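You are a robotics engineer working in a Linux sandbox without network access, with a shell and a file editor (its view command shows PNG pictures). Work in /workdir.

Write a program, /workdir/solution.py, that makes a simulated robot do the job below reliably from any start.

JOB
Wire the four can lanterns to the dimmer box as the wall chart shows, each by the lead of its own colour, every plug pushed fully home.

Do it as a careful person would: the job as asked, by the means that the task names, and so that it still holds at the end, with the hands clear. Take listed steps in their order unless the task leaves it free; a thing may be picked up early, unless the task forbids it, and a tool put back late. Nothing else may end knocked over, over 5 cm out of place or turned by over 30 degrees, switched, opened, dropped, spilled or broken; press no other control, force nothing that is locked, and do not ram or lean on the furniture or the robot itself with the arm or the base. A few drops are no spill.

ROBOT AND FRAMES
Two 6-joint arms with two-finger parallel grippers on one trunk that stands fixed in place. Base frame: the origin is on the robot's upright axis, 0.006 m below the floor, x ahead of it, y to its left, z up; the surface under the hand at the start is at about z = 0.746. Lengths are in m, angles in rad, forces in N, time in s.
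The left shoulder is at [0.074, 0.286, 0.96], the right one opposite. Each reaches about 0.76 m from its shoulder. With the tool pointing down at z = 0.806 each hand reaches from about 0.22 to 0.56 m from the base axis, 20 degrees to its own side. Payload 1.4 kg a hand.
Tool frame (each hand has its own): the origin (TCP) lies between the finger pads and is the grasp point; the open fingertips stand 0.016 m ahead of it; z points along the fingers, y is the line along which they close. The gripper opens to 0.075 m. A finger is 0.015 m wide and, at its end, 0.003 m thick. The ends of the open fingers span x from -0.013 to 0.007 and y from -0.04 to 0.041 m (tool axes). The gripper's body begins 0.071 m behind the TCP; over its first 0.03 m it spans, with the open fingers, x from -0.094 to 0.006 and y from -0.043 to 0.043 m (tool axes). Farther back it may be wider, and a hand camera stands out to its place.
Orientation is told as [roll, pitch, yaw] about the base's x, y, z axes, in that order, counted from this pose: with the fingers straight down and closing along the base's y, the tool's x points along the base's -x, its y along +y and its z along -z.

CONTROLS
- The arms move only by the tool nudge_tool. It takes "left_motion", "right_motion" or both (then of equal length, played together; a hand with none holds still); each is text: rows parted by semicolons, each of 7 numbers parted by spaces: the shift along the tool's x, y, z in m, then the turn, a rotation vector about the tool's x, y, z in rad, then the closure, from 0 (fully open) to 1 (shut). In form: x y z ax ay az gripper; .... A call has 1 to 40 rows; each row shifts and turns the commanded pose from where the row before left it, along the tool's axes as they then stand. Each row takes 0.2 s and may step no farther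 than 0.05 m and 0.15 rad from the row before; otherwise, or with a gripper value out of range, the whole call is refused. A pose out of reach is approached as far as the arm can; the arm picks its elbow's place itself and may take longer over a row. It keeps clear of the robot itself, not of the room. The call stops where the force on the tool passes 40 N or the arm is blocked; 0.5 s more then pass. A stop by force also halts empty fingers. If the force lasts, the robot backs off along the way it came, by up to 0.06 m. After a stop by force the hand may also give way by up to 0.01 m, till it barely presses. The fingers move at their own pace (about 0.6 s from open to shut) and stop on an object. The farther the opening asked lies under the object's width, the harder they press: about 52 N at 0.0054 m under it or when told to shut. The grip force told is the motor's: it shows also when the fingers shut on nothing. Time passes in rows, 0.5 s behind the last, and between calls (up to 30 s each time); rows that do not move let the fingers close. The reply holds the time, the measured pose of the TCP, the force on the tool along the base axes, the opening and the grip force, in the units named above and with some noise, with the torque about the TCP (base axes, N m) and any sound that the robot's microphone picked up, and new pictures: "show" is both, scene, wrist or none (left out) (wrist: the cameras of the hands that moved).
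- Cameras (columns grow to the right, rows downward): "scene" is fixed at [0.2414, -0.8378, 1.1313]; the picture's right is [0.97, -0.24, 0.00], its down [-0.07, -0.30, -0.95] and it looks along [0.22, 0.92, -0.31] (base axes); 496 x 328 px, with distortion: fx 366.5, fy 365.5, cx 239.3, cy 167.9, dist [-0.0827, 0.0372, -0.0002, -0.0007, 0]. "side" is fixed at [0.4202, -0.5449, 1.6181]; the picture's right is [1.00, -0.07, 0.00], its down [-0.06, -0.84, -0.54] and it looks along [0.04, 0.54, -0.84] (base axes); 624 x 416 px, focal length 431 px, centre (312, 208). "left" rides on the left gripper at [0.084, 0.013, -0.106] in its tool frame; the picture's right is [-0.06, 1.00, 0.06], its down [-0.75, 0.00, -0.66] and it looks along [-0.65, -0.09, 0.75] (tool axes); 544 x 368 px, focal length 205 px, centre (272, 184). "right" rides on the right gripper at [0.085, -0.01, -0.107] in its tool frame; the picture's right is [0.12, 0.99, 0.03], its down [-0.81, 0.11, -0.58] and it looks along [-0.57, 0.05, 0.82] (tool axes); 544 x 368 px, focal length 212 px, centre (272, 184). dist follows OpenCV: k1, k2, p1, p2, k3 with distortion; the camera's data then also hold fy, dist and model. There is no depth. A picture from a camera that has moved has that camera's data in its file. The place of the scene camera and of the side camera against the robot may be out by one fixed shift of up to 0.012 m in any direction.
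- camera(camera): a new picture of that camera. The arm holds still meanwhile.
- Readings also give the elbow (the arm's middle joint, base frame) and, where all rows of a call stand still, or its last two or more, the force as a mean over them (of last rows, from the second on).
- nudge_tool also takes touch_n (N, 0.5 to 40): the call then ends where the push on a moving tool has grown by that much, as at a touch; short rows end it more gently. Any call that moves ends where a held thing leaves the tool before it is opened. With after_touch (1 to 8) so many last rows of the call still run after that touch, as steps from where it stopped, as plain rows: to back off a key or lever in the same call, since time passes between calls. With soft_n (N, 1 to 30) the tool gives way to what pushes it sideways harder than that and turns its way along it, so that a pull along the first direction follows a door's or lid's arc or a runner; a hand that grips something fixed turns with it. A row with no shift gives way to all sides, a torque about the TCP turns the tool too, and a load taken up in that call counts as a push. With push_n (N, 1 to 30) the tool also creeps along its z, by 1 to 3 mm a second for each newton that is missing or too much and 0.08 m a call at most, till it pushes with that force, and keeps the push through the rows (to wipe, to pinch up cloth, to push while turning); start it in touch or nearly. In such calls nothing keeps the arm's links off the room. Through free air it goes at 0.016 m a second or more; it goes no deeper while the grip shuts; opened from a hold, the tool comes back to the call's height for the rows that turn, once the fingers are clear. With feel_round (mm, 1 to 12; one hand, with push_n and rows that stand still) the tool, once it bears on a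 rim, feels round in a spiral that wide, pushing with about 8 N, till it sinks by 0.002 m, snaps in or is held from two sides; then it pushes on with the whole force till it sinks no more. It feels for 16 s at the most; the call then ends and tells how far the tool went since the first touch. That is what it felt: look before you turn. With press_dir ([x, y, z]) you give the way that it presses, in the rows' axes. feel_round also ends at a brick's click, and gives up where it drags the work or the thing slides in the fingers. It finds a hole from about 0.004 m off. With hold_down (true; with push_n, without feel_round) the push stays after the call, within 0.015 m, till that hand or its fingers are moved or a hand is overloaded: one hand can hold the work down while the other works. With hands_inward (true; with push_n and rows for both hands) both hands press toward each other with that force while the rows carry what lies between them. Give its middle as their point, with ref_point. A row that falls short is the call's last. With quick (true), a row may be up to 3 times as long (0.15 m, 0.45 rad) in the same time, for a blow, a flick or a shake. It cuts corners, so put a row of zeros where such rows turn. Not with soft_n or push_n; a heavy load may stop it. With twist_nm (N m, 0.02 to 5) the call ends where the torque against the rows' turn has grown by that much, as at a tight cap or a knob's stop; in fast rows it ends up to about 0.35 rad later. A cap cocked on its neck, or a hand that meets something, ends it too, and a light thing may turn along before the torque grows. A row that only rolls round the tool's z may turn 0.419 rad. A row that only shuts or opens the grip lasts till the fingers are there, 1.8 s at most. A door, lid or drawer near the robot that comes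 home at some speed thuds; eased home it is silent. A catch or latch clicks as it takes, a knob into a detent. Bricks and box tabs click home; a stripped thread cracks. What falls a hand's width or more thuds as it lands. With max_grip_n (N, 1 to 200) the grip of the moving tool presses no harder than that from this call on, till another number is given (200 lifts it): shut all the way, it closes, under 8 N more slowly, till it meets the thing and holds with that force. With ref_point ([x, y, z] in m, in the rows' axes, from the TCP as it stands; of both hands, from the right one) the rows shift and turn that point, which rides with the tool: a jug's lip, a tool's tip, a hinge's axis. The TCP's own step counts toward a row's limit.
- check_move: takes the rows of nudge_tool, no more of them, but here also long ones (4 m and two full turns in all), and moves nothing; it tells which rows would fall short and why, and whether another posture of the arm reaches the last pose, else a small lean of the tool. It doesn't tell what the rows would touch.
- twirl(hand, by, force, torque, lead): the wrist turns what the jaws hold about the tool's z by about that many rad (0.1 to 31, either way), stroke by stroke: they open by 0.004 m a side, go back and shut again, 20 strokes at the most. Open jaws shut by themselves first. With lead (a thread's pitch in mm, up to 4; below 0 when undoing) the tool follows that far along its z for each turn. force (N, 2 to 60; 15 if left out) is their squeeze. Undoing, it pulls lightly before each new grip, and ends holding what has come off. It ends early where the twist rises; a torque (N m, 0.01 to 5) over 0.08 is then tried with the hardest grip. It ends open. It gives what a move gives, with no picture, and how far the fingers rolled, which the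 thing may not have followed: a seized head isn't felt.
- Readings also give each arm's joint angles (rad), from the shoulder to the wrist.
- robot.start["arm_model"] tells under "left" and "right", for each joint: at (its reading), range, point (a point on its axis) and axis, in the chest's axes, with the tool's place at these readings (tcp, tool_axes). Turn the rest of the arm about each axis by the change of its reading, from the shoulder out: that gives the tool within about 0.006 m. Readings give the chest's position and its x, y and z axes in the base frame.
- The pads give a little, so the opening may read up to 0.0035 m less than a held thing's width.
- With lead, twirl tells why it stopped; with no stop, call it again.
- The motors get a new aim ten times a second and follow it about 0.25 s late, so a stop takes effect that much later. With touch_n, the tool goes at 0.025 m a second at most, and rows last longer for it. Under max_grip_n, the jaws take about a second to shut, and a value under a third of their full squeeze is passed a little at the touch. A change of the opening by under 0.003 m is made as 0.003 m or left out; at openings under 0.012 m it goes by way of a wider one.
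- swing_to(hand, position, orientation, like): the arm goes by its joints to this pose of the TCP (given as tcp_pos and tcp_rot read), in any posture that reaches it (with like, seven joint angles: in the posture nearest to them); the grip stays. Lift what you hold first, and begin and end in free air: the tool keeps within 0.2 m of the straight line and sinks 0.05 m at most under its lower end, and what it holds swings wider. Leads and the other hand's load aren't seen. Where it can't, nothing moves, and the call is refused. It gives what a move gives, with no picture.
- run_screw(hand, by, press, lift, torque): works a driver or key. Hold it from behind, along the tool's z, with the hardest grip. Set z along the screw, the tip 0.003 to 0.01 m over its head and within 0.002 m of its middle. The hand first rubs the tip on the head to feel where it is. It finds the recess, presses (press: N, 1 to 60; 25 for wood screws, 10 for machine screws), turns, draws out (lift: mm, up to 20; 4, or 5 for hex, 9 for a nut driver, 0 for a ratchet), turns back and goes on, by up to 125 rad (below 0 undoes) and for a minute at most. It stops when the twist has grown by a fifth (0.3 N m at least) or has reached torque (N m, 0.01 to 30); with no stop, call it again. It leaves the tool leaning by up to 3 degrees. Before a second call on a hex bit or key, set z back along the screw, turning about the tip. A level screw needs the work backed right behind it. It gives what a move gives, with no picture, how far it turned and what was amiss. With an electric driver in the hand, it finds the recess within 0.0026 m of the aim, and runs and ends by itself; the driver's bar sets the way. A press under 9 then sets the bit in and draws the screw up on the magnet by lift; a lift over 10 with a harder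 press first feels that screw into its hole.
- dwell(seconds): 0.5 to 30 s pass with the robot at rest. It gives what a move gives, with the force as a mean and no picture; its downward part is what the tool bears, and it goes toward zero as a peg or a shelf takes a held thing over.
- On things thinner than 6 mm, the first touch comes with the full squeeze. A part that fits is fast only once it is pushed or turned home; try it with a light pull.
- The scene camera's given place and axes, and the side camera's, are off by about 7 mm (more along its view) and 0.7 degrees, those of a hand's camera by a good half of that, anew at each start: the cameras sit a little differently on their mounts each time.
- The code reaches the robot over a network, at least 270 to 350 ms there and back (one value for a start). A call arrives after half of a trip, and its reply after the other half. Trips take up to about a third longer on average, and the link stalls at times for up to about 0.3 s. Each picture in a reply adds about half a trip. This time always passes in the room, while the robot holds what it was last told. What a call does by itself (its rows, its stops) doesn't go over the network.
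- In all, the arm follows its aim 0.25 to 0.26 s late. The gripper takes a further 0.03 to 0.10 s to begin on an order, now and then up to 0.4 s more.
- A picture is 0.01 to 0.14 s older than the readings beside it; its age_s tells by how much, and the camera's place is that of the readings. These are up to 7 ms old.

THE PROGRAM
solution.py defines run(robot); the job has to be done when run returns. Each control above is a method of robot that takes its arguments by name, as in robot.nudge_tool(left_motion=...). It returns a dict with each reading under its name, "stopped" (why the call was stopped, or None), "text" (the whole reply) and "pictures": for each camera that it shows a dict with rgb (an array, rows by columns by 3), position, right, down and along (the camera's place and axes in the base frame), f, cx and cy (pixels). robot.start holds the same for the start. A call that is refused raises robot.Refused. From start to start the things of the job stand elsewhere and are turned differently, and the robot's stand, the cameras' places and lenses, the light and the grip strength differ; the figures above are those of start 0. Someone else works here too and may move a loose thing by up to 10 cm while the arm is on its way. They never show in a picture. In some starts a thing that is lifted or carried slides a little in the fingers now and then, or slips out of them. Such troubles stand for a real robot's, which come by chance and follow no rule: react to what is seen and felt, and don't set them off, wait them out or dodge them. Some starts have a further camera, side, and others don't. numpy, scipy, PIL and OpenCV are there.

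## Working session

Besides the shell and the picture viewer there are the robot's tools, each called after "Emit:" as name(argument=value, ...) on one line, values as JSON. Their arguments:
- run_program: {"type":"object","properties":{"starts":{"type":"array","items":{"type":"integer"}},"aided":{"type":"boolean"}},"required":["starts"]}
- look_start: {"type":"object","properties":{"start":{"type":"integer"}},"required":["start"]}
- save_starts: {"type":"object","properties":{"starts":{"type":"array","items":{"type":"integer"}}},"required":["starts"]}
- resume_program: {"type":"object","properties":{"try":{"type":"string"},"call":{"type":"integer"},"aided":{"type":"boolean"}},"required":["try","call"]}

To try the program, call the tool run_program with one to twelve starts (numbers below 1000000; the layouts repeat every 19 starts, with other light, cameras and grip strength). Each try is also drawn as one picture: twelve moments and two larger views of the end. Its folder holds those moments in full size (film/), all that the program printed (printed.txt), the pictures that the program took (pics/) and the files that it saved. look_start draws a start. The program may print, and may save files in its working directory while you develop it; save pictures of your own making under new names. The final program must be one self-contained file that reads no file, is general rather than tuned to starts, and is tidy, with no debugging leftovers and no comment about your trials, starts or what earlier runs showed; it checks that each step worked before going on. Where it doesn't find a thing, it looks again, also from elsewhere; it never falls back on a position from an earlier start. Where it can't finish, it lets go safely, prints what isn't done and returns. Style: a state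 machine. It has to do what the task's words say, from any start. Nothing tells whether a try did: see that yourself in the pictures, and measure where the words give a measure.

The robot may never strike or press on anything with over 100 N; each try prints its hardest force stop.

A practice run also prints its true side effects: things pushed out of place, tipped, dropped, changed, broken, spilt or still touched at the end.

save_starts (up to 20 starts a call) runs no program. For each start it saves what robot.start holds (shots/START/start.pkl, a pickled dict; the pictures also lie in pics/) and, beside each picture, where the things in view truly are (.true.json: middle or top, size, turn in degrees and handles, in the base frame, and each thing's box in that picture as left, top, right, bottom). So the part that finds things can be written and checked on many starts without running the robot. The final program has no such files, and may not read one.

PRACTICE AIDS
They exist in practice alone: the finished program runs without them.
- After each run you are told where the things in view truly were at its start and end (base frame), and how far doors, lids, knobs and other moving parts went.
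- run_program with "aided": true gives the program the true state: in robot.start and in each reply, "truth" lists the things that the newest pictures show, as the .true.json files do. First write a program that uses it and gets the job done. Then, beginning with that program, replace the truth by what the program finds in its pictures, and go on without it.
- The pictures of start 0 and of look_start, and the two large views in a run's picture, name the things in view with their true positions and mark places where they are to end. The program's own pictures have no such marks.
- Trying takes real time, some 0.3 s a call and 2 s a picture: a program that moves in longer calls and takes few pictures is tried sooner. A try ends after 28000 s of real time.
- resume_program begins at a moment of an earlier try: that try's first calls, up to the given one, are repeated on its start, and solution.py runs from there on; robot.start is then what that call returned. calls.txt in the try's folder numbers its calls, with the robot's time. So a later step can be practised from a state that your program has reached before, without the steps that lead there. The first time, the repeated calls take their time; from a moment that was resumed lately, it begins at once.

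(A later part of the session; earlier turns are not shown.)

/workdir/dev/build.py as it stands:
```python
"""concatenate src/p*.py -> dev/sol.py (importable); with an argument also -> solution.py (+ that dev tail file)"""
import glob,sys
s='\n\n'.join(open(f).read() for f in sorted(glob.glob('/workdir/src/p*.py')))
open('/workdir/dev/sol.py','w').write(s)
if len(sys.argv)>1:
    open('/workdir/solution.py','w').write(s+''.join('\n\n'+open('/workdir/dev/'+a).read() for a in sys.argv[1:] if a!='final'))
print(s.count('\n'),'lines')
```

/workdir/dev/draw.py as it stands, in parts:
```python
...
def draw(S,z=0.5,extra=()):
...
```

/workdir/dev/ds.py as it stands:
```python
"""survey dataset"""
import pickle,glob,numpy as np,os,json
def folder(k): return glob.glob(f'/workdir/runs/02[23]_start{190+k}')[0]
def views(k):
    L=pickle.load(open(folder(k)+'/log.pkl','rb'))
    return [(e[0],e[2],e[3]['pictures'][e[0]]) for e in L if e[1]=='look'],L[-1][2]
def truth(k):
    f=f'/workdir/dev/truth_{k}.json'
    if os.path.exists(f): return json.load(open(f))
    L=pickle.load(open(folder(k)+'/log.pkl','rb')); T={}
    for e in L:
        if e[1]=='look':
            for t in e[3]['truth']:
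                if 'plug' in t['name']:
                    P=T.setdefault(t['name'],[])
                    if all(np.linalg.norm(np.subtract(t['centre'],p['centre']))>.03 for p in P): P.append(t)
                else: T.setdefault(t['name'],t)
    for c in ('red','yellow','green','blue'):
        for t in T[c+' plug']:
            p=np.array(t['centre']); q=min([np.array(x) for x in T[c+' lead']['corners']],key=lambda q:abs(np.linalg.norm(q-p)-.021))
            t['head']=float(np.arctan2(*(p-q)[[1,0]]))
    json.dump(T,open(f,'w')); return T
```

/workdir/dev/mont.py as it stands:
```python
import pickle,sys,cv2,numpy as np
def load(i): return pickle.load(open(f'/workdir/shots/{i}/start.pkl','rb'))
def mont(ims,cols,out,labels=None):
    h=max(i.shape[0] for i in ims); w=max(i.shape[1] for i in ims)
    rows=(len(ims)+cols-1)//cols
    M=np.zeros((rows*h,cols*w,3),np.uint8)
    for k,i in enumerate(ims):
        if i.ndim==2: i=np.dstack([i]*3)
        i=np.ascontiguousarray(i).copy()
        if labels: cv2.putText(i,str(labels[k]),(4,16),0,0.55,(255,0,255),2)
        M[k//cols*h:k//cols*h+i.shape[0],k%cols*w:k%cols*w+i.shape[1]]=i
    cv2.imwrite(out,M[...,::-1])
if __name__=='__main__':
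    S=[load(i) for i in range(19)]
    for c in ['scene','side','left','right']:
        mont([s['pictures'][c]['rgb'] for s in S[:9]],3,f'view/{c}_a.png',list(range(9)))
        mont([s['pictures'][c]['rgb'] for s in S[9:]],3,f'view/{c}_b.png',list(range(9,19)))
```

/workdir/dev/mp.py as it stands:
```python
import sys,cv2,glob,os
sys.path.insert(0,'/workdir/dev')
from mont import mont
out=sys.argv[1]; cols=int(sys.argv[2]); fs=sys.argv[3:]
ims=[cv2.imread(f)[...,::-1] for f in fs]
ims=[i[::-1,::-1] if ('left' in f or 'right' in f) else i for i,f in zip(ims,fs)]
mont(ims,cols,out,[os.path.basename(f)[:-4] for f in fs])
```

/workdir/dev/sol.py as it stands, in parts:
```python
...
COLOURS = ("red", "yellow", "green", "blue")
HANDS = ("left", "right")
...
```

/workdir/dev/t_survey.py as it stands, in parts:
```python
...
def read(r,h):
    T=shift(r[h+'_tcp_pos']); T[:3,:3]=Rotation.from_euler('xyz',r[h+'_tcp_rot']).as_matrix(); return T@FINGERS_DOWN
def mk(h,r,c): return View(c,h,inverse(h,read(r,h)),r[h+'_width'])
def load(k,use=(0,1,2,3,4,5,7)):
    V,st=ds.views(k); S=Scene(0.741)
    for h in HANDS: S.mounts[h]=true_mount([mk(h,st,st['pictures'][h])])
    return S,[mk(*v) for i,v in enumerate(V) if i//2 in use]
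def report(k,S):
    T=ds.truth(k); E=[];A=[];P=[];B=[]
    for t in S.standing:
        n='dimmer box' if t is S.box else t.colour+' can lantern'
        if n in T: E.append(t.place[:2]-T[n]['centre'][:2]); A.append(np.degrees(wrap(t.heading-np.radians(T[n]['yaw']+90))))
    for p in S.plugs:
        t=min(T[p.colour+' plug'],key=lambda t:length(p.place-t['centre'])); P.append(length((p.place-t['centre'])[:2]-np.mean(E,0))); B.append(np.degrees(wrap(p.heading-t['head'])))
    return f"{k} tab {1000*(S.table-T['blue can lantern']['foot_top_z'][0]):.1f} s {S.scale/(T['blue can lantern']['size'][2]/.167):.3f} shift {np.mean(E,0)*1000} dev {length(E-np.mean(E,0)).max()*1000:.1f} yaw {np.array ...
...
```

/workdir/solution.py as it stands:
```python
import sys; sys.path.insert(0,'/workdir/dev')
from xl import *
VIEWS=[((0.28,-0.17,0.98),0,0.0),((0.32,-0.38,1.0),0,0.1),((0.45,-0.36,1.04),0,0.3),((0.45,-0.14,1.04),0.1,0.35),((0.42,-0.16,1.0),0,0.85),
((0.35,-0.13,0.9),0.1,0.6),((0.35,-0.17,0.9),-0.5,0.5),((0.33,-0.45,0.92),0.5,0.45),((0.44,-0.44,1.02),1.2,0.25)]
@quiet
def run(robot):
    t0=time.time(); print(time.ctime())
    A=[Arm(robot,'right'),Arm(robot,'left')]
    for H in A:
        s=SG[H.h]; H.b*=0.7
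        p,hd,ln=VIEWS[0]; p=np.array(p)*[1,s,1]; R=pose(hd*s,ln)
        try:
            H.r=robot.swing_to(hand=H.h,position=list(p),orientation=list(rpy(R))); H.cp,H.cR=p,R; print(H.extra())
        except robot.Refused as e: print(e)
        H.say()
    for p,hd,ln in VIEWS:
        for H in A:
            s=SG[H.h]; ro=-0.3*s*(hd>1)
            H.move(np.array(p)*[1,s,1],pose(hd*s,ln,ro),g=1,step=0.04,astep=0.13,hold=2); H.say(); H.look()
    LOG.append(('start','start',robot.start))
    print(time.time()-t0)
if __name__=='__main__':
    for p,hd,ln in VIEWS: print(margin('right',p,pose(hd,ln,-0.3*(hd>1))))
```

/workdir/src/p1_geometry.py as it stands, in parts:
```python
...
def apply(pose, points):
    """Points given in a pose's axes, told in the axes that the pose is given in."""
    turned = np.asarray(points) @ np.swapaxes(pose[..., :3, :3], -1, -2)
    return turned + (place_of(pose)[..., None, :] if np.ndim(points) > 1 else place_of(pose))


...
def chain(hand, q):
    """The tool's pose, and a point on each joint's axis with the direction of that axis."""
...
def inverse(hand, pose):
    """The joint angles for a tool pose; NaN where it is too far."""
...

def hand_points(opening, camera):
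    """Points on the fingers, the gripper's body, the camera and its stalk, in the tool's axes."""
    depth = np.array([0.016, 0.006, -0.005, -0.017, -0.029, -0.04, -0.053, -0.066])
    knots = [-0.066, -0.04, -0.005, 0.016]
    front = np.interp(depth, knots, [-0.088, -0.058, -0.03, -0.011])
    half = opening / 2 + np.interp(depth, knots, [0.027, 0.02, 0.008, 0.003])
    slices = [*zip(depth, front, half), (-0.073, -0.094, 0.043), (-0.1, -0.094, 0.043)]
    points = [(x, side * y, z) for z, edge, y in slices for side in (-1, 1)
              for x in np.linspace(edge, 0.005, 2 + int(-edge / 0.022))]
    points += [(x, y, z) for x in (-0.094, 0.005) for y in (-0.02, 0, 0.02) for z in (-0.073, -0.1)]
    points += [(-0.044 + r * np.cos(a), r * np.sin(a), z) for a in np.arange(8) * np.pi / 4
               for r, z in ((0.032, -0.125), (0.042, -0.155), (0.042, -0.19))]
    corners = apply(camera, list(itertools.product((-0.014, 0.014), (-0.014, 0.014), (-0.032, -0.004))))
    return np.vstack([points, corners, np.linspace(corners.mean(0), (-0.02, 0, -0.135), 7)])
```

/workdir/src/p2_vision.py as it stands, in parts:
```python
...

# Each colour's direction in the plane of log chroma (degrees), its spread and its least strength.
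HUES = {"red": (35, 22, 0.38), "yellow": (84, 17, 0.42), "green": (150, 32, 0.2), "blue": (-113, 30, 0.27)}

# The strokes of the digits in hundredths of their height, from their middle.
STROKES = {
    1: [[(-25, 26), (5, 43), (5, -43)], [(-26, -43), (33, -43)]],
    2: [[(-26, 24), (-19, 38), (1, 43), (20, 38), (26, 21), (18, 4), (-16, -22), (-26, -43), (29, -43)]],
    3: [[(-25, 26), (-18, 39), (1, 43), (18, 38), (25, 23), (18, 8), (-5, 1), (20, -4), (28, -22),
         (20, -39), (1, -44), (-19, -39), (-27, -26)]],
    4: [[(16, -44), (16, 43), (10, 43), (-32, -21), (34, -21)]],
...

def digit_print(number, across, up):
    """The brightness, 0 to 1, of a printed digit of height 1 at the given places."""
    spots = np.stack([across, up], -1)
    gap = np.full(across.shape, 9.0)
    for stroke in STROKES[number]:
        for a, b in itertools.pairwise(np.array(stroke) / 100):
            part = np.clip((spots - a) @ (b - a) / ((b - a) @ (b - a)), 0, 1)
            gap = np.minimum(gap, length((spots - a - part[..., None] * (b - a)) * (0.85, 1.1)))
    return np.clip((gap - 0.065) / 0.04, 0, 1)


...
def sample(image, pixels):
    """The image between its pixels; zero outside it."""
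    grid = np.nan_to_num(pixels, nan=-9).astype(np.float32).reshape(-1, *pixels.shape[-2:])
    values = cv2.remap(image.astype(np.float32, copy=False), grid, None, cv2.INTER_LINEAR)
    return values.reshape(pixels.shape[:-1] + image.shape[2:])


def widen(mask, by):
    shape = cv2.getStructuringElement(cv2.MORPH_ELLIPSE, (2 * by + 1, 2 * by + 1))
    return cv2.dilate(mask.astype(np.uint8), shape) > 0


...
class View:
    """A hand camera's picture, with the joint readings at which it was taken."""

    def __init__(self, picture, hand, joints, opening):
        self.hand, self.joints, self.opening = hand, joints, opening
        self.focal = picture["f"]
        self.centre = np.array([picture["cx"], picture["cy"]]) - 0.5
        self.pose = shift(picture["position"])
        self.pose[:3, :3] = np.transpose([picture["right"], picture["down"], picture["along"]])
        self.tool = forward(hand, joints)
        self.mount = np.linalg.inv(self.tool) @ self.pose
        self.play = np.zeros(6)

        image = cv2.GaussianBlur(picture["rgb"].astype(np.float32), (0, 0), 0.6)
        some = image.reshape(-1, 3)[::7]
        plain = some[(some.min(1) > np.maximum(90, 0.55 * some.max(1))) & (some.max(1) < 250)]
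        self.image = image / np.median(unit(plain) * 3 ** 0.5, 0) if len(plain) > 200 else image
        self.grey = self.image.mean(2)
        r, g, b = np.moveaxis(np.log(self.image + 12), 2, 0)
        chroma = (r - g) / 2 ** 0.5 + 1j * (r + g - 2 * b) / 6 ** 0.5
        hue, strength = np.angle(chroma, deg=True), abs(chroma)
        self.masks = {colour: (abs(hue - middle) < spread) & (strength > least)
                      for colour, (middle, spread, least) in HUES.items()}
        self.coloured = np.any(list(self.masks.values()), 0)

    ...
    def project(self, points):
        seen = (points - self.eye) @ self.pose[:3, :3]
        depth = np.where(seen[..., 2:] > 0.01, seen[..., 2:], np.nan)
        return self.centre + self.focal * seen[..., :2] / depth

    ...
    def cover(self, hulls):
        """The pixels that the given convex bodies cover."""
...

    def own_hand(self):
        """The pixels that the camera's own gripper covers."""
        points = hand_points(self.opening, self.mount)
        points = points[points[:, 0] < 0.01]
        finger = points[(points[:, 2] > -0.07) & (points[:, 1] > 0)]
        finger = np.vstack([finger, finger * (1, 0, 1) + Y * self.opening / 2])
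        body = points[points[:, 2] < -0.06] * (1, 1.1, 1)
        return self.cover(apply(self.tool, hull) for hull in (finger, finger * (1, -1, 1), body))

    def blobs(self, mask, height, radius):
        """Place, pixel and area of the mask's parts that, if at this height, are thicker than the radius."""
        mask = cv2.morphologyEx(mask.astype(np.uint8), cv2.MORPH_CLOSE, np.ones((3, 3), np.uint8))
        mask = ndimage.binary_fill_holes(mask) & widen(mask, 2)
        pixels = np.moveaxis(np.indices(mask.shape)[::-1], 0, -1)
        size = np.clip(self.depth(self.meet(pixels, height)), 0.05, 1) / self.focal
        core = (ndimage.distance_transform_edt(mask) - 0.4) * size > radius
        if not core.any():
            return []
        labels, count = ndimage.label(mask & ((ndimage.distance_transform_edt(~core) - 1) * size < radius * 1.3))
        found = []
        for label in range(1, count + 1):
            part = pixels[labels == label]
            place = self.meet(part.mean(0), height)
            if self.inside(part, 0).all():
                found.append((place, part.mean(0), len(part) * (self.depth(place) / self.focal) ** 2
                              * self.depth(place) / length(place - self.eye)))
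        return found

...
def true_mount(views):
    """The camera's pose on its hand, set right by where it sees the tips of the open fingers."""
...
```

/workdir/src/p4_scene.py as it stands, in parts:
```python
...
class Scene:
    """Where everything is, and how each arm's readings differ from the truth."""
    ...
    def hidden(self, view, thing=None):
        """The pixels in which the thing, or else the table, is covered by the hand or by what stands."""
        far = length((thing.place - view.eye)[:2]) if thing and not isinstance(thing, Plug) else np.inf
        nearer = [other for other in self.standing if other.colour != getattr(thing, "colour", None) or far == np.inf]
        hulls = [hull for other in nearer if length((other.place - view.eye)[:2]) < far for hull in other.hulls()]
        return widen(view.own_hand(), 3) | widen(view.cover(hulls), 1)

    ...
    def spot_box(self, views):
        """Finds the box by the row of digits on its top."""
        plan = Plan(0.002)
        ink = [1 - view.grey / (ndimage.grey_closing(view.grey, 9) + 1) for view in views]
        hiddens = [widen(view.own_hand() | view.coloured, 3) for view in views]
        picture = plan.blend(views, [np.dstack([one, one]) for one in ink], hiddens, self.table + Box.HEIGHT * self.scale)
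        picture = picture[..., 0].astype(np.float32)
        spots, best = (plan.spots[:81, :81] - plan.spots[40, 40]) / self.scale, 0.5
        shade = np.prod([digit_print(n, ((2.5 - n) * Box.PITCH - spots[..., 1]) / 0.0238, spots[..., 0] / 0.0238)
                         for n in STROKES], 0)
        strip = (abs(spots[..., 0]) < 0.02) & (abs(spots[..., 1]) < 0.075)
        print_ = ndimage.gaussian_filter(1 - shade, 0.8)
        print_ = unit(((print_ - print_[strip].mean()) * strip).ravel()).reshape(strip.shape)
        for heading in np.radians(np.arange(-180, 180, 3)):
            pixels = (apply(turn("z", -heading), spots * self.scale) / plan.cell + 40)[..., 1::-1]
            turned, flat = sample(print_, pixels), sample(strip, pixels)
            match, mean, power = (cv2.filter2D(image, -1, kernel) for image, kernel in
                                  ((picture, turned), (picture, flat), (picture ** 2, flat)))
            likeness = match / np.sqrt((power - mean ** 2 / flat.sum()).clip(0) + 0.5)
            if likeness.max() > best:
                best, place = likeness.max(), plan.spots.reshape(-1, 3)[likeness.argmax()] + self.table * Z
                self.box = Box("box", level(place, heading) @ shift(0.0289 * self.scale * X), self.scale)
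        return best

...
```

```bash
cd /workdir && python3 - <<'EOF'
import re
s=open('src/p2_vision.py').read()
s=s.replace('''# Each colour's direction in the plane of log chroma (degrees), its spread and its least strength.
HUES = {"red": (35, 22, 0.38), "yellow": (84, 17, 0.42), "green": (150, 32, 0.2), "blue": (-113, 30, 0.27)}
''','''# Each colour's direction in the plane of log chroma (degrees), its spread and its least strength.
HUES = {"red": (35, 22, 0.38), "yellow": (88, 20, 0.42), "green": (150, 32, 0.2), "blue": (-113, 30, 0.27)}
PALE = 0.2  # the least strength of any colour in glaring light
''')
s=s.replace('''        self.masks = {colour: (abs(hue - middle) < spread) & (strength > least)
''','''        self.masks = {colour: (abs(hue - middle) < spread)
                      & (strength > np.interp(self.grey, (15, 35, 110, 190), (1, least, least, PALE)))
''')
s+='''

def chart_votes(view, table):
    """For each colour's row on the wall chart, how like each digit the large figure at its end is."""
    up, across = np.mgrid[table + 0.55:table + 0.08:-0.001, 0.5:-0.5:-0.001]
    pixels = view.project(np.stack([np.full(up.shape, 0.76), across, up], -1))
    grey = sample(view.grey, pixels)
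    clear = sample(~widen(view.own_hand(), 2), pixels) > 0.99
    ink = (grey < 0.62 * ndimage.grey_closing(grey, 21)) & (sample(view.coloured, pixels) < 0.5)
    _, labels, boxes, middles = cv2.connectedComponentsWithStats((ink | ~clear).astype(np.uint8))
    votes = np.zeros((len(COLOURS), len(STROKES)))
    for row, colour in zip(votes, COLOURS):
        icon = widen(sample(view.masks[colour], pixels) > 0.5, 3).astype(np.uint8)
        _, parts, sizes, _ = cv2.connectedComponentsWithStats(icon)
        for part in np.flatnonzero((sizes[:, 2] > 2 * sizes[:, 3]) & (abs(sizes[:, 2] - 75) < 30)):
            line = np.polyfit(*np.nonzero(parts == part)[::-1], 1)
            beyond = (middles[:, 0] - sizes[part, 0]) / sizes[part, 2]
            for label in np.flatnonzero((abs(middles[:, 1] - np.polyval(line, middles[:, 0])) < 0.4 * boxes[:, 3])
                                        & (abs(beyond - 2.5) < 1.2) & (abs(boxes[:, 3] - 45) < 18)):
                left, top, width, height, _ = boxes[label]
                figure = cv2.resize(np.float32(labels[top:top + height, left:left + width] == label), (14, 20))
                row += np.clip([figure_likeness(figure, number) - 0.5 for number in STROKES], 0, 1)
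    return votes


def figure_likeness(figure, number):
    """The correlation of a figure, cut to its bounds, with a digit in the chart's plain type."""
    stroke = np.array(STROKES[number][0]) * (1, -1)
    digit = np.zeros((100, 70), np.float32)
    cv2.polylines(digit, [np.int32((stroke - stroke.min(0)) / np.ptp(stroke, axis=0) * (48, 84) + (11, 8))], False, 1, 20)
    digit = cv2.resize(digit, figure.shape[::-1], interpolation=cv2.INTER_AREA)
    return cv2.matchTemplate(*(cv2.GaussianBlur(one, (0, 0), 1) for one in (figure, digit)), cv2.TM_CCOEFF_NORMED)[0, 0]
'''
open('src/p2_vision.py','w').write(s)
EOF
python3 dev/build.py; cd dev; cat > t_chart.py <<'EOF'
from t_survey import *
def one(k):
    S,V=load(k); t=time.time(); v=[chart_votes(x,0.74) for x in V]
    return f"{k} {' | '.join(str(r) for r in sum(v))} n {[int((x.max(1)>0).sum()) for x in v]} {time.time()-t:.1f}"
from multiprocessing import Pool
for o in Pool(2).imap(one,range(19)): print(o)
EOF
python3 t_chart.py
```

```text
764 lines
0 [0.  0.4 0.  0. ] | [0.  0.  0.  0.4] | [0. 0. 0. 0.] | [0.  0.  1.2 0. ] n [0, 0, 0, 1, 2, 2, 1, 0, 1, 1, 0, 0, 0, 0] 1.2
1 [0. 0. 0. 0.] | [0.  0.  0.  0.3] | [0.3 0.  0.  0. ] | [0.  0.  0.8 0. ] n [0, 0, 0, 1, 1, 1, 0, 0, 0, 2, 0, 0, 0, 0] 1.1
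2 [0.  0.3 0.  0. ] | [0.  0.  0.  0.4] | [0. 0. 0. 0.] | [0.  0.  1.4 0. ] n [0, 0, 0, 2, 0, 3, 0, 0, 1, 1, 0, 0, 0, 0] 1.2
3 [0. 0. 0. 0.] | [0. 0. 0. 0.] | [0.1 0.  0.  0. ] | [0.  0.  0.4 0. ] n [0, 0, 0, 0, 0, 0, 1, 0, 2, 0, 0, 1, 0, 0] 1.2
4 [0.  0.8 0.  0. ] | [0.  0.  0.  0.5] | [0.1 0.  0.  0. ] | [0.  0.  1.9 0. ] n [0, 1, 0, 0, 0, 0, 0, 2, 1, 3, 0, 1, 0, 2] 1.2
5 [0. 0. 0. 0.] | [0.  0.  0.  0.4] | [0. 0. 0. 0.] | [0. 0. 0. 0.] n [0, 0, 0, 1, 2, 0, 0, 0, 0, 1, 0, 0, 0, 0] 1.2
6 [0.  0.4 0.  0. ] | [0.  0.  0.  0.1] | [0. 0. 0. 0.] | [0.  0.  1.5 0. ] n [0, 0, 0, 1, 0, 1, 0, 1, 0, 3, 0, 0, 0, 0] 1.1
7 [0.  0.3 0.  0. ] | [0.  0.  0.  0.1] | [0. 0. 0. 0.] | [0.  0.  0.8 0. ] n [0, 0, 0, 1, 0, 0, 0, 0, 1, 2, 0, 0, 0, 0] 1.1
8 [0. 0. 0. 0.] | [0.  0.  0.  0.2] | [0.1 0.  0.  0. ] | [0.  0.  0.7 0. ] n [0, 0, 0, 0, 1, 0, 0, 1, 3, 1, 0, 0, 0, 0] 1.2
9 [0.  0.4 0.  0. ] | [0.  0.  0.  0.4] | [0. 0. 0. 0.] | [0.  0.  1.3 0. ] n [0, 0, 0, 1, 1, 0, 0, 1, 0, 4, 0, 0, 0, 0] 1.2
10 [0.  0.6 0.  0. ] | [0.  0.  0.  0.2] | [0. 0. 0. 0.] | [0. 0. 0. 0.] n [0, 0, 0, 2, 1, 2, 0, 0, 0, 0, 0, 0, 0, 0] 1.2
11 [0.  0.4 0.  0. ] | [0.  0.  0.  0.2] | [0.1 0.  0.  0. ] | [0.  0.  0.8 0. ] n [0, 0, 0, 1, 1, 0, 0, 1, 1, 2, 0, 0, 0, 0] 1.2
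12 [0.  0.4 0.  0. ] | [0.  0.  0.  1.1] | [0.1 0.  0.  0. ] | [0.  0.  1.5 0. ] n [0, 0, 0, 2, 1, 2, 0, 2, 2, 3, 0, 0, 0, 0] 1.2
13 [0. 0. 0. 0.] | [0. 0. 0. 0.] | [0. 0. 0. 0.] | [0. 0. 0. 0.] n [0, 0, 0, 0, 0, 0, 0, 0, 0, 0, 0, 0, 0, 0] 1.2
14 [0.  0.4 0.  0. ] | [0.  0.  0.  0.3] | [0.1 0.  0.  0. ] | [0.  0.  0.8 0. ] n [0, 0, 0, 1, 0, 0, 0, 2, 0, 4, 0, 1, 0, 0] 1.1
15 [0.  0.4 0.  0. ] | [0.  0.  0.  0.2] | [0. 0. 0. 0.] | [0. 0. 0. 0.] n [0, 0, 0, 0, 0, 0, 0, 1, 0, 2, 0, 0, 0, 0] 1.0
16 [0.  0.8 0.  0. ] | [0.  0.  0.  0.5] | [0. 0. 0. 0.] | [0.  0.  0.8 0. ] n [0, 0, 0, 0, 0, 4, 0, 0, 0, 3, 0, 0, 0, 0] 1.1
17 [0.  0.9 0.  0. ] | [0.  0.  0.  0.7] | [0.1 0.  0.  0. ] | [0.  0.1 1.1 0. ] n [0, 0, 0, 2, 0, 0, 0, 2, 3, 3, 0, 0, 0, 0] 1.1
18 [0. 0. 0. 0.] | [0.  0.  0.  0.4] | [0.1 0.  0.  0. ] | [0. 0. 0. 0.] n [0, 2, 0, 1, 0, 0, 0, 1, 0, 1, 0, 0, 0, 0] 1.1
```

```bash
cd /workdir/dev; cat > t_chart2.py <<'EOF'
from t_survey import *
from mont import mont
ims=[]
for k in (0,5,10,13,15,18):
    S,V=load(k)
    for i in (8,9,7):
        up, across = np.mgrid[0.74 + 0.55:0.74 + 0.08:-0.002, 0.5:-0.5:-0.002]
        ims.append(np.clip(sample(V[i].image,V[i].project(np.stack([np.full(up.shape, 0.76), across, up], -1))),0,255).astype(np.uint8))
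mont(ims,3,'/workdir/view/a.png')
EOF
python3 t_chart2.py
```

```text
(no output)
```

View /workdir/view/a.png

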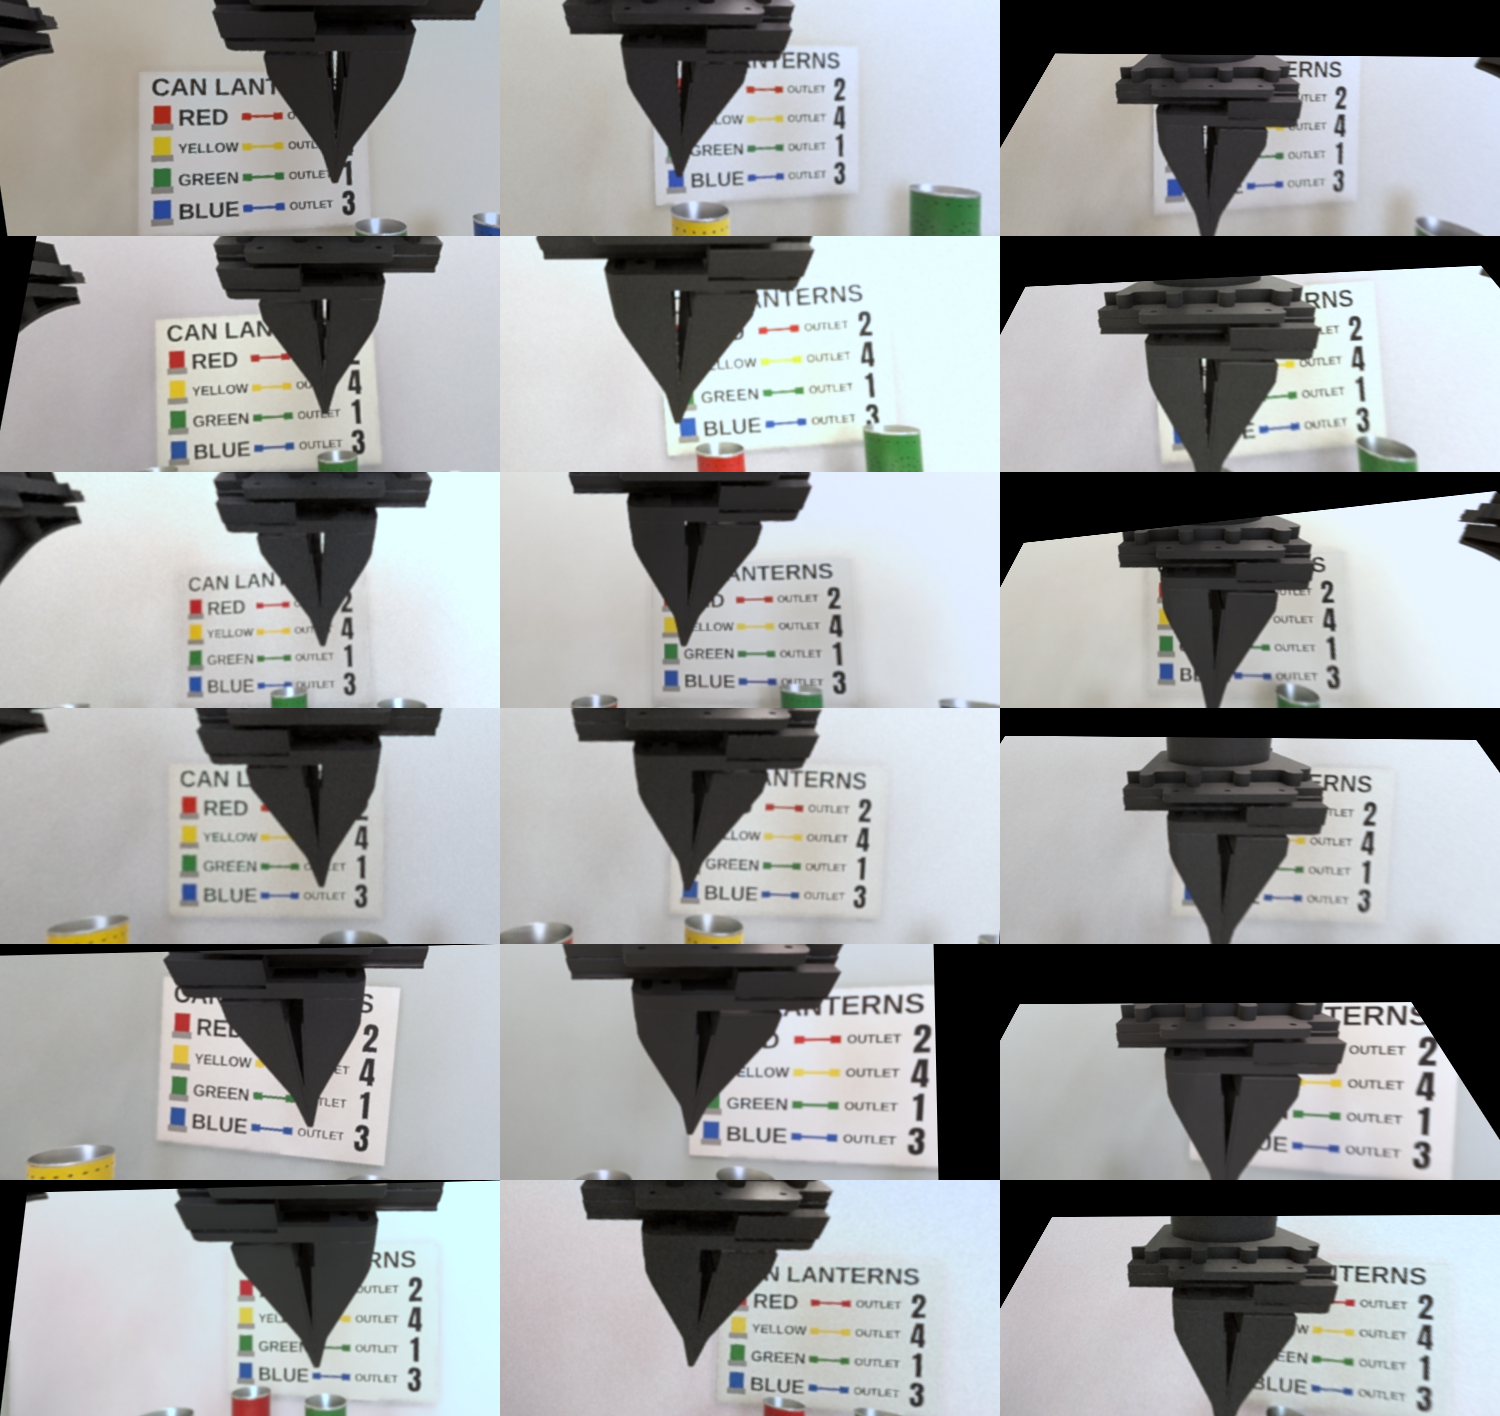

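```bash
cd /workdir && python3 - <<'EOF'
s=open('src/p2_vision.py').read()
s=s[:s.index('def chart_votes')]+'''def chart_votes(view, table):
    """For each colour's lead on the wall chart, how like each digit the large figure in its row is."""
    up, across = np.mgrid[table + 0.55:table + 0.05:-0.001, 0.5:-0.5:-0.001]
    pixels = view.project(np.stack([np.full(up.shape, 0.76), across, up], -1))
    grey = sample(view.grey, pixels)
    clear = sample(~view.robot_mask(), pixels) > 0.99
    ink = (grey < 0.62 * ndimage.grey_closing(grey, 21)) & (sample(view.coloured, pixels) < 0.5)
    _, labels, boxes, _ = cv2.connectedComponentsWithStats((ink | ~clear).astype(np.uint8))
    middles, heights = boxes[:, :2] + (boxes[:, 2:4] - 1) / 2, boxes[:, 3]
    u, v = np.meshgrid(np.linspace(-0.4, 0.4, 17), np.linspace(-0.5, 0.5, 21))
    prints = [ndimage.gaussian_filter(np.float32(1 - digit_print(number, u * 1.2, -v, serifs=False)), 1)
              for number in STROKES]
    votes = np.zeros((len(COLOURS), len(STROKES)))
    for row, colour in zip(votes, COLOURS):
        icons = widen(sample(view.masks[colour], pixels) > 0.3, 6).astype(np.uint8)
        _, parts, sizes, _ = cv2.connectedComponentsWithStats(icons)
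        for part in np.flatnonzero((sizes[:, 2] > 2.2 * sizes[:, 3]) & (abs(sizes[:, 2] - 100) < 45)):
            left, span = sizes[part, 0], sizes[part, 2]
            aside = middles[:, 1] - np.polyval(np.polyfit(*np.nonzero(parts == part)[::-1], 1), middles[:, 0])
            for label in np.flatnonzero((abs(aside) < 0.45 * heights) & (abs(heights / span - 0.55) < 0.17)
                                        & (abs((middles[:, 0] - left) / span - 2.3) < 0.7)):
                figure = sample(labels == label, middles[label] + np.dstack([u, v]) * heights[label])
                row += [max(0, cv2.matchTemplate(ndimage.gaussian_filter(figure, 1), one, cv2.TM_CCOEFF_NORMED)[0, 0] - 0.5)
                        for one in prints]
    return votes
'''
s=s.replace('''def digit_print(number, across, up):''','''def digit_print(number, across, up, serifs=True):''').replace("for stroke in STROKES[number]:\n        for a, b","for stroke in STROKES[number][:1 + serifs]:\n        for a, b")
s=s.replace('''    def __init__(self, picture, hand, joints, opening):
        self.hand, self.joints, self.opening = hand, joints, opening
''','''    def __init__(self, picture, hand, joints, opening, other_arm):
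        self.hand, self.joints, self.opening, self.other_arm = hand, joints, opening, other_arm
''')
a=s.index('    def own_hand(self):'); b=s.index('    def blobs(')
s=s[:a]+'''    def robot_mask(self):
        """The pixels that the camera's own gripper or the other arm covers."""
        own = self.cover(apply(self.tool, hull) for hull in gripper_hulls(self.opening))
        return widen(own, 3) | widen(self.cover(self.other_arm), 4)

'''+s[b:]
open('src/p2_vision.py','w').write(s)

s=open('src/p1_geometry.py').read()
s=s[:s.index('def hand_points')]+'''def jacobian(hand, q, point):
    """How a point that rides with the tool shifts and turns with each joint."""
    _, pivots, axes = chain(hand, q)
    return np.concatenate([np.cross(axes, np.asarray(point)[..., None, :] - pivots), axes], -1)


def gripper_hulls(opening):
    """Points on the two fingers, the gripper's body and its motors, in the tool's axes."""
    depth = np.array([0.016, 0.006, -0.005, -0.017, -0.029, -0.04, -0.053, -0.066])
    knots = [-0.066, -0.04, -0.005, 0.016]
    front = np.interp(depth, knots, [-0.088, -0.058, -0.03, -0.011])
    thick = np.interp(depth, knots, [0.027, 0.02, 0.008, 0.003])
    finger = np.array([(x, opening / 2 + y, z) for z, edge, wide in zip(depth, front, thick)
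                       for x in np.linspace(edge, 0.005, 2 + int(-edge / 0.022))
                       for y in ((0, wide) if x in (edge, 0.005) else (wide,))])
    body = [(x, y, z) for x in np.linspace(-0.094, 0.006, 5) for y in np.linspace(-0.045, 0.045, 5)
            for z in (-0.071, -0.1) if abs(y) > 0.04 or abs(x + 0.044) > 0.04]
    motors = [(-0.044 + r * np.cos(a), r * np.sin(a), z) for a in np.arange(8) * np.pi / 4
              for r, z in ((0.032, -0.1), (0.032, -0.125), (0.042, -0.155), (0.042, -0.19))]
    return [finger, finger * (1, -1, 1), np.array(body), np.array(motors)]


def arm_hulls(hand, q, opening, mount):
    """Points on each part of the gripper, on the camera and its stalk, and on the forearm."""
    tool, pivots, _ = chain(hand, q)
    camera = apply(mount, list(itertools.product((-0.014, 0.014), (-0.014, 0.014), (-0.032, -0.004))))
    stalk = np.linspace(camera.mean(0), (-0.02, 0, -0.135), 7)
    bone = np.linspace(pivots[..., 2, :], pivots[..., 3, :], 4, axis=-2)
    forearm = np.concatenate([bone + 0.045 * way for way in (X, Y, Z, -X, -Y, -Z)], -2)
    return [apply(tool, hull) for hull in (*gripper_hulls(opening), np.vstack([camera, stalk]))] + [forearm]
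'''
open('src/p1_geometry.py','w').write(s)
s=open('src/p4_scene.py').read()
s=s.replace("widen(view.own_hand(), 3) |","view.robot_mask() |").replace("widen(view.own_hand() | view.coloured, 3)","view.robot_mask() | widen(view.coloured, 3)")
open('src/p4_scene.py','w').write(s)
s=open('dev/t_survey.py').read()
a=s.index('def mk('); b=s.index('def report')
s=s[:a]+'''def mk(h,r,c,o=[]): return View(c,h,inverse(h,read(r,h)),r[h+'_width'],o)
def load(k,use=(0,1,2,3,4,5,7)):
    V,st=ds.views(k); S=Scene(0.741)
    for h in HANDS: S.mounts[h]=true_mount([mk(h,st,st['pictures'][h])])
    O=dict(left='right',right='left')
    return S,[mk(*v,arm_hulls(O[v[0]],inverse(O[v[0]],read(v[1],O[v[0]])),0,S.mounts[O[v[0]]])) for i,v in enumerate(V) if i//2 in use]
'''+s[b:]
open('dev/t_survey.py','w').write(s)
EOF
python3 dev/build.py; cd dev; python3 t_chart.py | cut -c1-90; python3 t_survey.py
```

```text
771 lines
0 [0.2 0.3 0.1 0. ] | [0.6 0.  0.  1.4] | [0.4 0.  0.  0.1] | [0.5 0.5 1.  0.2] n [0, 0, 0
1 [0. 0. 0. 0.] | [0.1 0.  0.  0.4] | [0.8 0.  0.  0.3] | [0.6 0.7 1.4 0.3] n [0, 0, 0, 1,
2 [0.2 0.7 0.4 0. ] | [0.2 0.  0.  1.2] | [1.7 0.  0.  0.2] | [0.6 0.7 1.2 0.2] n [0, 0, 0
3 [0.2 0.6 0.3 0. ] | [0.  0.  0.  0.9] | [0.8 0.  0.  0.3] | [0.1 0.2 0.4 0.1] n [0, 1, 0
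4 [0.2 0.8 0.4 0. ] | [0.1 0.  0.  0.9] | [1.6 0.  0.  0.5] | [0.5 0.9 1.9 0.3] n [0, 1, 0
5 [0.2 0.4 0.2 0. ] | [0.3 0.  0.  1.1] | [1.3 0.  0.  0.2] | [0.3 0.  0.1 0.1] n [0, 0, 0
6 [0.2 0.4 0.2 0. ] | [0.1 0.  0.  0.4] | [0. 0. 0. 0.] | [0.5 0.7 1.4 0.2] n [0, 0, 0, 1,
7 [0.2 0.3 0.2 0. ] | [0.2 0.  0.  0.3] | [0.8 0.  0.  0.2] | [0.3 0.4 0.7 0.1] n [0, 0, 0
8 [0.2 0.3 0.2 0. ] | [0.2 0.  0.  0.8] | [0.4 0.  0.  0.1] | [0.4 0.5 1.  0.1] n [0, 0, 0
9 [0. 0. 0. 0.] | [0.2 0.  0.  0.8] | [0.4 0.  0.  0.1] | [0.4 0.5 1.1 0.2] n [0, 0, 0, 1,
10 [0.5 0.6 0.3 0. ] | [0.5 0.  0.  0.8] | [0. 0. 0. 0.] | [0. 0. 0. 0.] n [0, 0, 0, 2, 1,
11 [0.1 0.4 0.2 0. ] | [0.1 0.  0.  0.8] | [1.2 0.  0.  0.4] | [0.3 0.7 1.5 0.2] n [0, 0, 
12 [0.2 0.3 0.2 0. ] | [0.9 0.  0.  1.3] | [2.1 0.  0.  0.4] | [0.9 0.8 1.6 0.2] n [0, 0, 
13 [0. 0. 0. 0.] | [0. 0. 0. 0.] | [0. 0. 0. 0.] | [0. 0. 0. 0.] n [0, 0, 0, 0, 0, 0, 0, 0
14 [0.1 0.4 0.2 0. ] | [0.  0.  0.  0.9] | [1.2 0.  0.  0.3] | [0.3 0.9 1.9 0.2] n [0, 0, 
15 [0.  0.4 0.2 0. ] | [0.  0.  0.  0.8] | [0. 0. 0. 0.] | [0.1 0.2 0.4 0. ] n [0, 0, 0, 0
16 [0.4 0.7 0.4 0. ] | [0.3 0.  0.  0.8] | [1.3 0.  0.  0.3] | [0.4 0.5 1.  0.2] n [0, 0, 
17 [0.3 0.8 0.4 0. ] | [0.2 0.  0.  0.8] | [1.6 0.  0.  0.5] | [0.4 0.7 1.5 0.2] n [0, 0, 
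18 [0. 0. 0. 0.] | [0.1 0.  0.  1.6] | [0.4 0.  0.  0.1] | [0. 0. 0. 0.] n [0, 2, 0, 1, 0,
0 tab 1.3 s 0.990 shift [-0.7 13.4] dev 9.2 yaw [1.3 1.8 2.5 0.5 1.3] plugs 8 11.1 3 box 0.90 plug 1.13 false 0 t 11
1 tab 0.8 s 1.003 shift [-5.5 -0.8] dev 0.9 yaw [-0.2 -0.4 -0.  -0.9 -0.4] plugs 8 1.5 3 box 0.93 plug 1.15 false 0 t 12
2 tab 0.4 s 0.999 shift [-10.6  12. ] dev 8.5 yaw [1.3 2.2 2.9 1.1 0.9] plugs 8 10.5 2 box 0.86 plug 1.17 false 0 t 11
3 tab 3.2 s 0.984 shift [-7.3  3.8] dev 3.6 yaw [ 0.2  0.4  0.9 -0.1  0.6] plugs 8 4.0 2 box 0.89 plug 1.06 false 0 t 11
4 tab 0.1 s 0.996 shift [7.6 7.5] dev 5.1 yaw [1.4 0.9 1.1 1.3 1. ] plugs 8 6.4 3 box 0.89 plug 1.13 false 0 t 11
5 tab -3.2 s 1.002 shift [ 5.9 27.7] dev 12.9 yaw [2.8 2.1 2.3 2.7 3.2] plugs 8 17.9 5 box 0.88 plug 1.17 false 0 t 11
6 tab -0.6 s 0.995 shift [1.6 1.3] dev 2.8 yaw [-0.6 -0.3  1.1 -1.  -0.2] plugs 8 4.3 4 box 0.90 plug 1.14 false 0 t 10
7 tab 1.5 s 1.001 shift [-6.1 -0.8] dev 1.3 yaw [ 1.4 -1.  -0.4  0.4 -0.6] plugs 8 2.3 3 box 0.92 plug 1.19 false 0 t 10
8 tab 0.4 s 0.994 shift [  1.7 -15.6] dev 10.0 yaw [-2.7 -3.8 -2.   0.2 -1.7] plugs 8 9.7 3 box 0.90 plug 1.16 false 0 t 10
9 tab 4.0 s 0.987 shift [-4.4  4.2] dev 3.9 yaw [ 0.4 -0.4  0.8  1.   0.3] plugs 8 5.4 3 box 0.88 plug 1.14 false 0 t 11
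10 tab -1.0 s 0.995 shift [21.   5.5] dev 3.1 yaw [ 1.6 -0.3  0.4  0.2] plugs 8 3.6 4 box 0.91 plug 1.09 false 0 t 11
11 tab 0.6 s 0.999 shift [-8.3 12.8] dev 8.9 yaw [0.7 0.7 1.4 3.3 1.2] plugs 8 12.3 4 box 0.88 plug 1.18 false 0.75 t 11
12 tab -0.1 s 1.009 shift [ -2.5 -21.9] dev 7.9 yaw [-2.4 -2.8 -1.1 -0.9 -2.3] plugs 8 14.6 4 box 0.91 plug 1.13 false 0 t 11
13 tab 3.2 s 0.988 shift [-5.6  1.9] dev 2.7 yaw [ 0.9  0.2  1.1 -0.4 -0.3] plugs 8 3.6 2 box 0.89 plug 1.13 false 0 t 11
14 tab 2.1 s 0.996 shift [-3.5  6.9] dev 5.8 yaw [ 1.1 -0.3  0.7 -0.1  0.8] plugs 8 8.7 3 box 0.89 plug 1.14 false 0 t 11
15 tab 1.2 s 0.995 shift [-15.   -5.5] dev 3.2 yaw [-1.2 -1.6 -0.4 -1.1 -0.4] plugs 8 5.4 2 box 0.88 plug 1.2 false 0 t 10
16 tab -0.4 s 1.004 shift [  0.3 -11.3] dev 8.0 yaw [-2.6 -2.2 -1.3 -1.7 -1.2] plugs 8 11.1 4 box 0.90 plug 1.1 false 0 t 11
17 tab 4.8 s 0.990 shift [  8.6 -11.4] dev 7.8 yaw [-1.8 -1.  -1.6 -2.5 -1.3] plugs 8 9.7 3 box 0.88 plug 0.85 false 0 t 11
18 tab -0.8 s 0.990 shift [-0.2 -7. ] dev 2.4 yaw [-1.  -1.4 -1.4 -1.1 -0.8] plugs 8 6.0 4 box 0.86 plug 1.01 false 0 t 11
```

```bash
cd /workdir; for d in runs/00[4-9]* runs/01*; do echo $d $(ls $d/pics | grep -v json | tr '\n' ' ' | cut -c1-220); done
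```

```text
runs/006_start11 000_left.png 000_right.png 000_scene.png 000_side.png 080_right.png 084_right.png 086_right.png 086_scene.png 087_right.png 087_scene.png 088_right.png 088_scene.png 089_right.png 089_scene.png 091_right.png 091_scene.pn
runs/007_start11 000_left.png 000_right.png 000_scene.png 000_side.png
runs/008_start11 000_left.png 000_right.png 000_scene.png 000_side.png 007_right.png 012_right.png 018_right.png 021_right.png 022_scene.png 023_right.png 026_right.png 030_right.png 034_right.png 037_right.png 038_scene.png
runs/009_start11 038_right.png 042_right.png 045_right.png 048_right.png 050_right.png 052_right.png 055_right.png 057_right.png 059_right.png 062_right.png 064_right.png 066_right.png 069_right.png 071_right.png 073_right.png 076_right.
runs/010_start11 000_left.png 000_right.png 000_scene.png 000_side.png 016_right.png 017_scene.png 023_right.png 027_left.png 030_left.png 034_left.png 039_left.png 042_left.png 046_left.png 050_left.png 051_right.png 053_left.png 055_le
runs/011_start11 024_right.png 028_left.png 032_left.png 035_left.png 039_left.png 040_right.png 042_left.png 045_left.png 047_left.png 049_left.png 052_left.png 054_left.png 056_left.png 059_left.png 061_left.png 063_left.png 066_left.p
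runs/012_start11 040_left.png 043_left.png 044_right.png 046_left.png 047_right.png
runs/013_start11 041_left.png 057_right.png 058_left.png
runs/014_start11 000_left.png 000_right.png 000_scene.png 000_side.png 005_right.png 009_right.png 012_right.png 016_right.png 025_scene.png 031_right.png 034_right.png
runs/015_start11 041_left.png 058_right.png 059_left.png
runs/016_start11 050_left.png 070_left.png 072_scene.png 073_side.png 088_right.png 089_scene.png 093_right.png
runs/017_start11 053_right.png 060_right.png 061_left.png 068_right.png 069_left.png 072_right.png 073_left.png
runs/018_start11 051_right.png 052_left.png 072_right.png 073_left.png 075_left.png
runs/019_start11 075_left.png 081_right.png 082_left.png 087_left.png 088_right.png
```

```bash
cd /workdir; python3 dev/mp.py view/a.png 3 runs/008_start11/pics/0{12,18,23,26,30,34}_right.png
```

```text
(no output)
```

View /workdir/view/a.png

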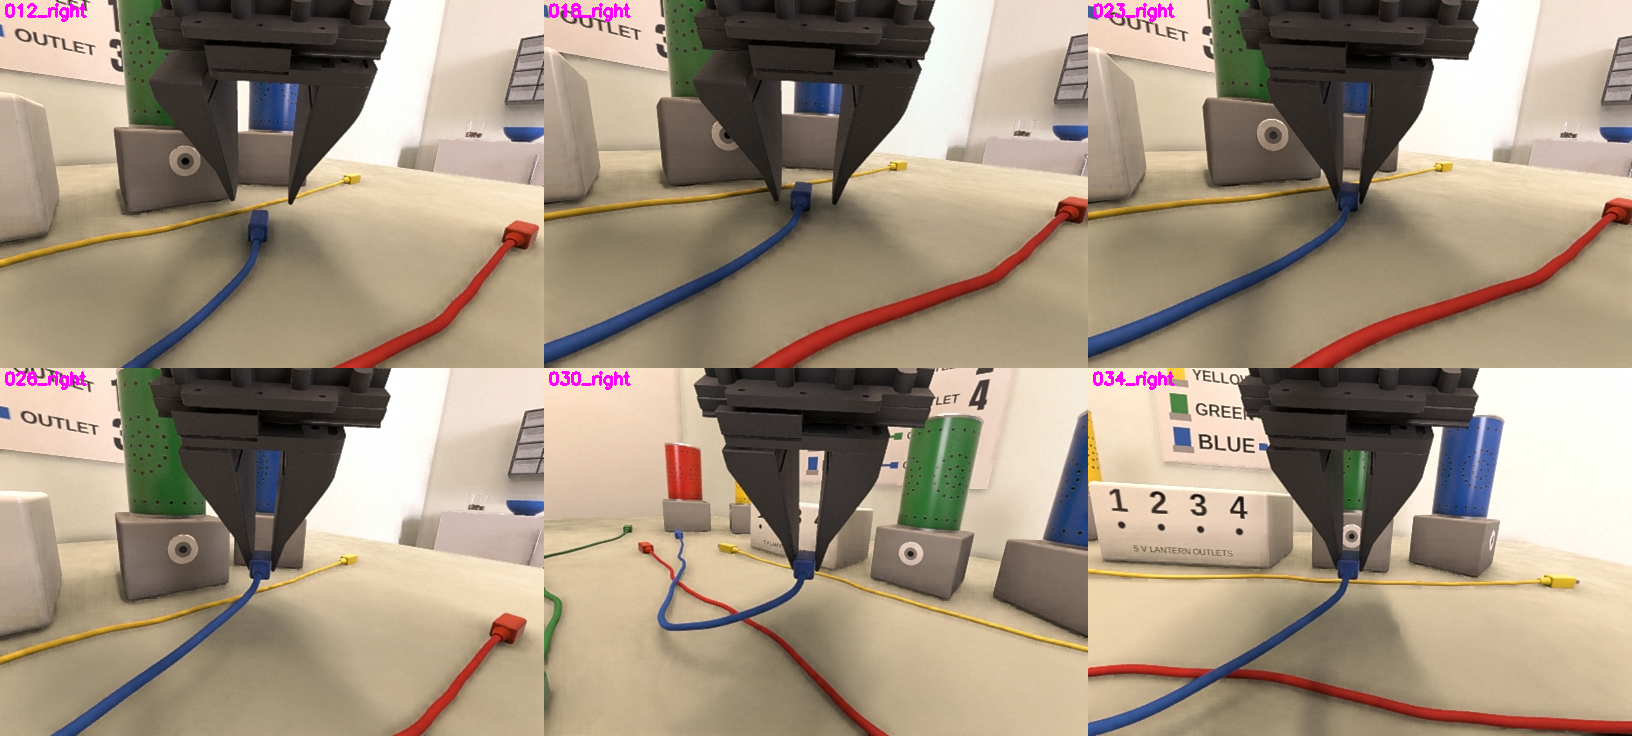

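```bash
cd /workdir; grep -h '   !' runs/*/out.txt runs/*/printed.txt | sed 's/[-0-9.]\+/N/g' | cut -c1-420 | sort | uniq -c | sort -rn | head -12
```

```text
     18    ! ['right hand out of reach, approached as far as the arm can: row N (row N: the arm would meet the other arm; short by N m and N rad)']
      6    ! ['left hand out of reach, approached as far as the arm can: row N (row N: the arm would meet the other arm; short by N m and N rad)']
      3    ! ['right hand out of reach, approached as far as the arm can: row N (row N: joint N at its end (N is at the shoulder); short by N m and N rad)']
      3    ! ['left_mean force: [N, N, N]', 'right_mean force: [N, N, N]']
      2    ! ['left_mean force: [N, N, N]', 'right_mean force: [N, N, N]', 'stops so far: N, the hardest at N N']
      1    ! ['the right tool went since the first touch: [N, N, N]', 'stopped in row N (right hand): it sank and bears again, or is held from two sides; the commanded pose is now the measured one']
      1    ! ['stops so far: N, the hardest at N N', 'stopped in row N (right hand): the force on the tool passed its limit at N N (the readings are from after the stop); the commanded pose is now the measured one']
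      1    ! ['right hand out of reach, approached as far as the arm can: row N (row N: joint N at its end (N is at the shoulder); short by N m and N rad)', 'stops so far: N, the hardest at N N']
      1    ! ['heard: snap']
```

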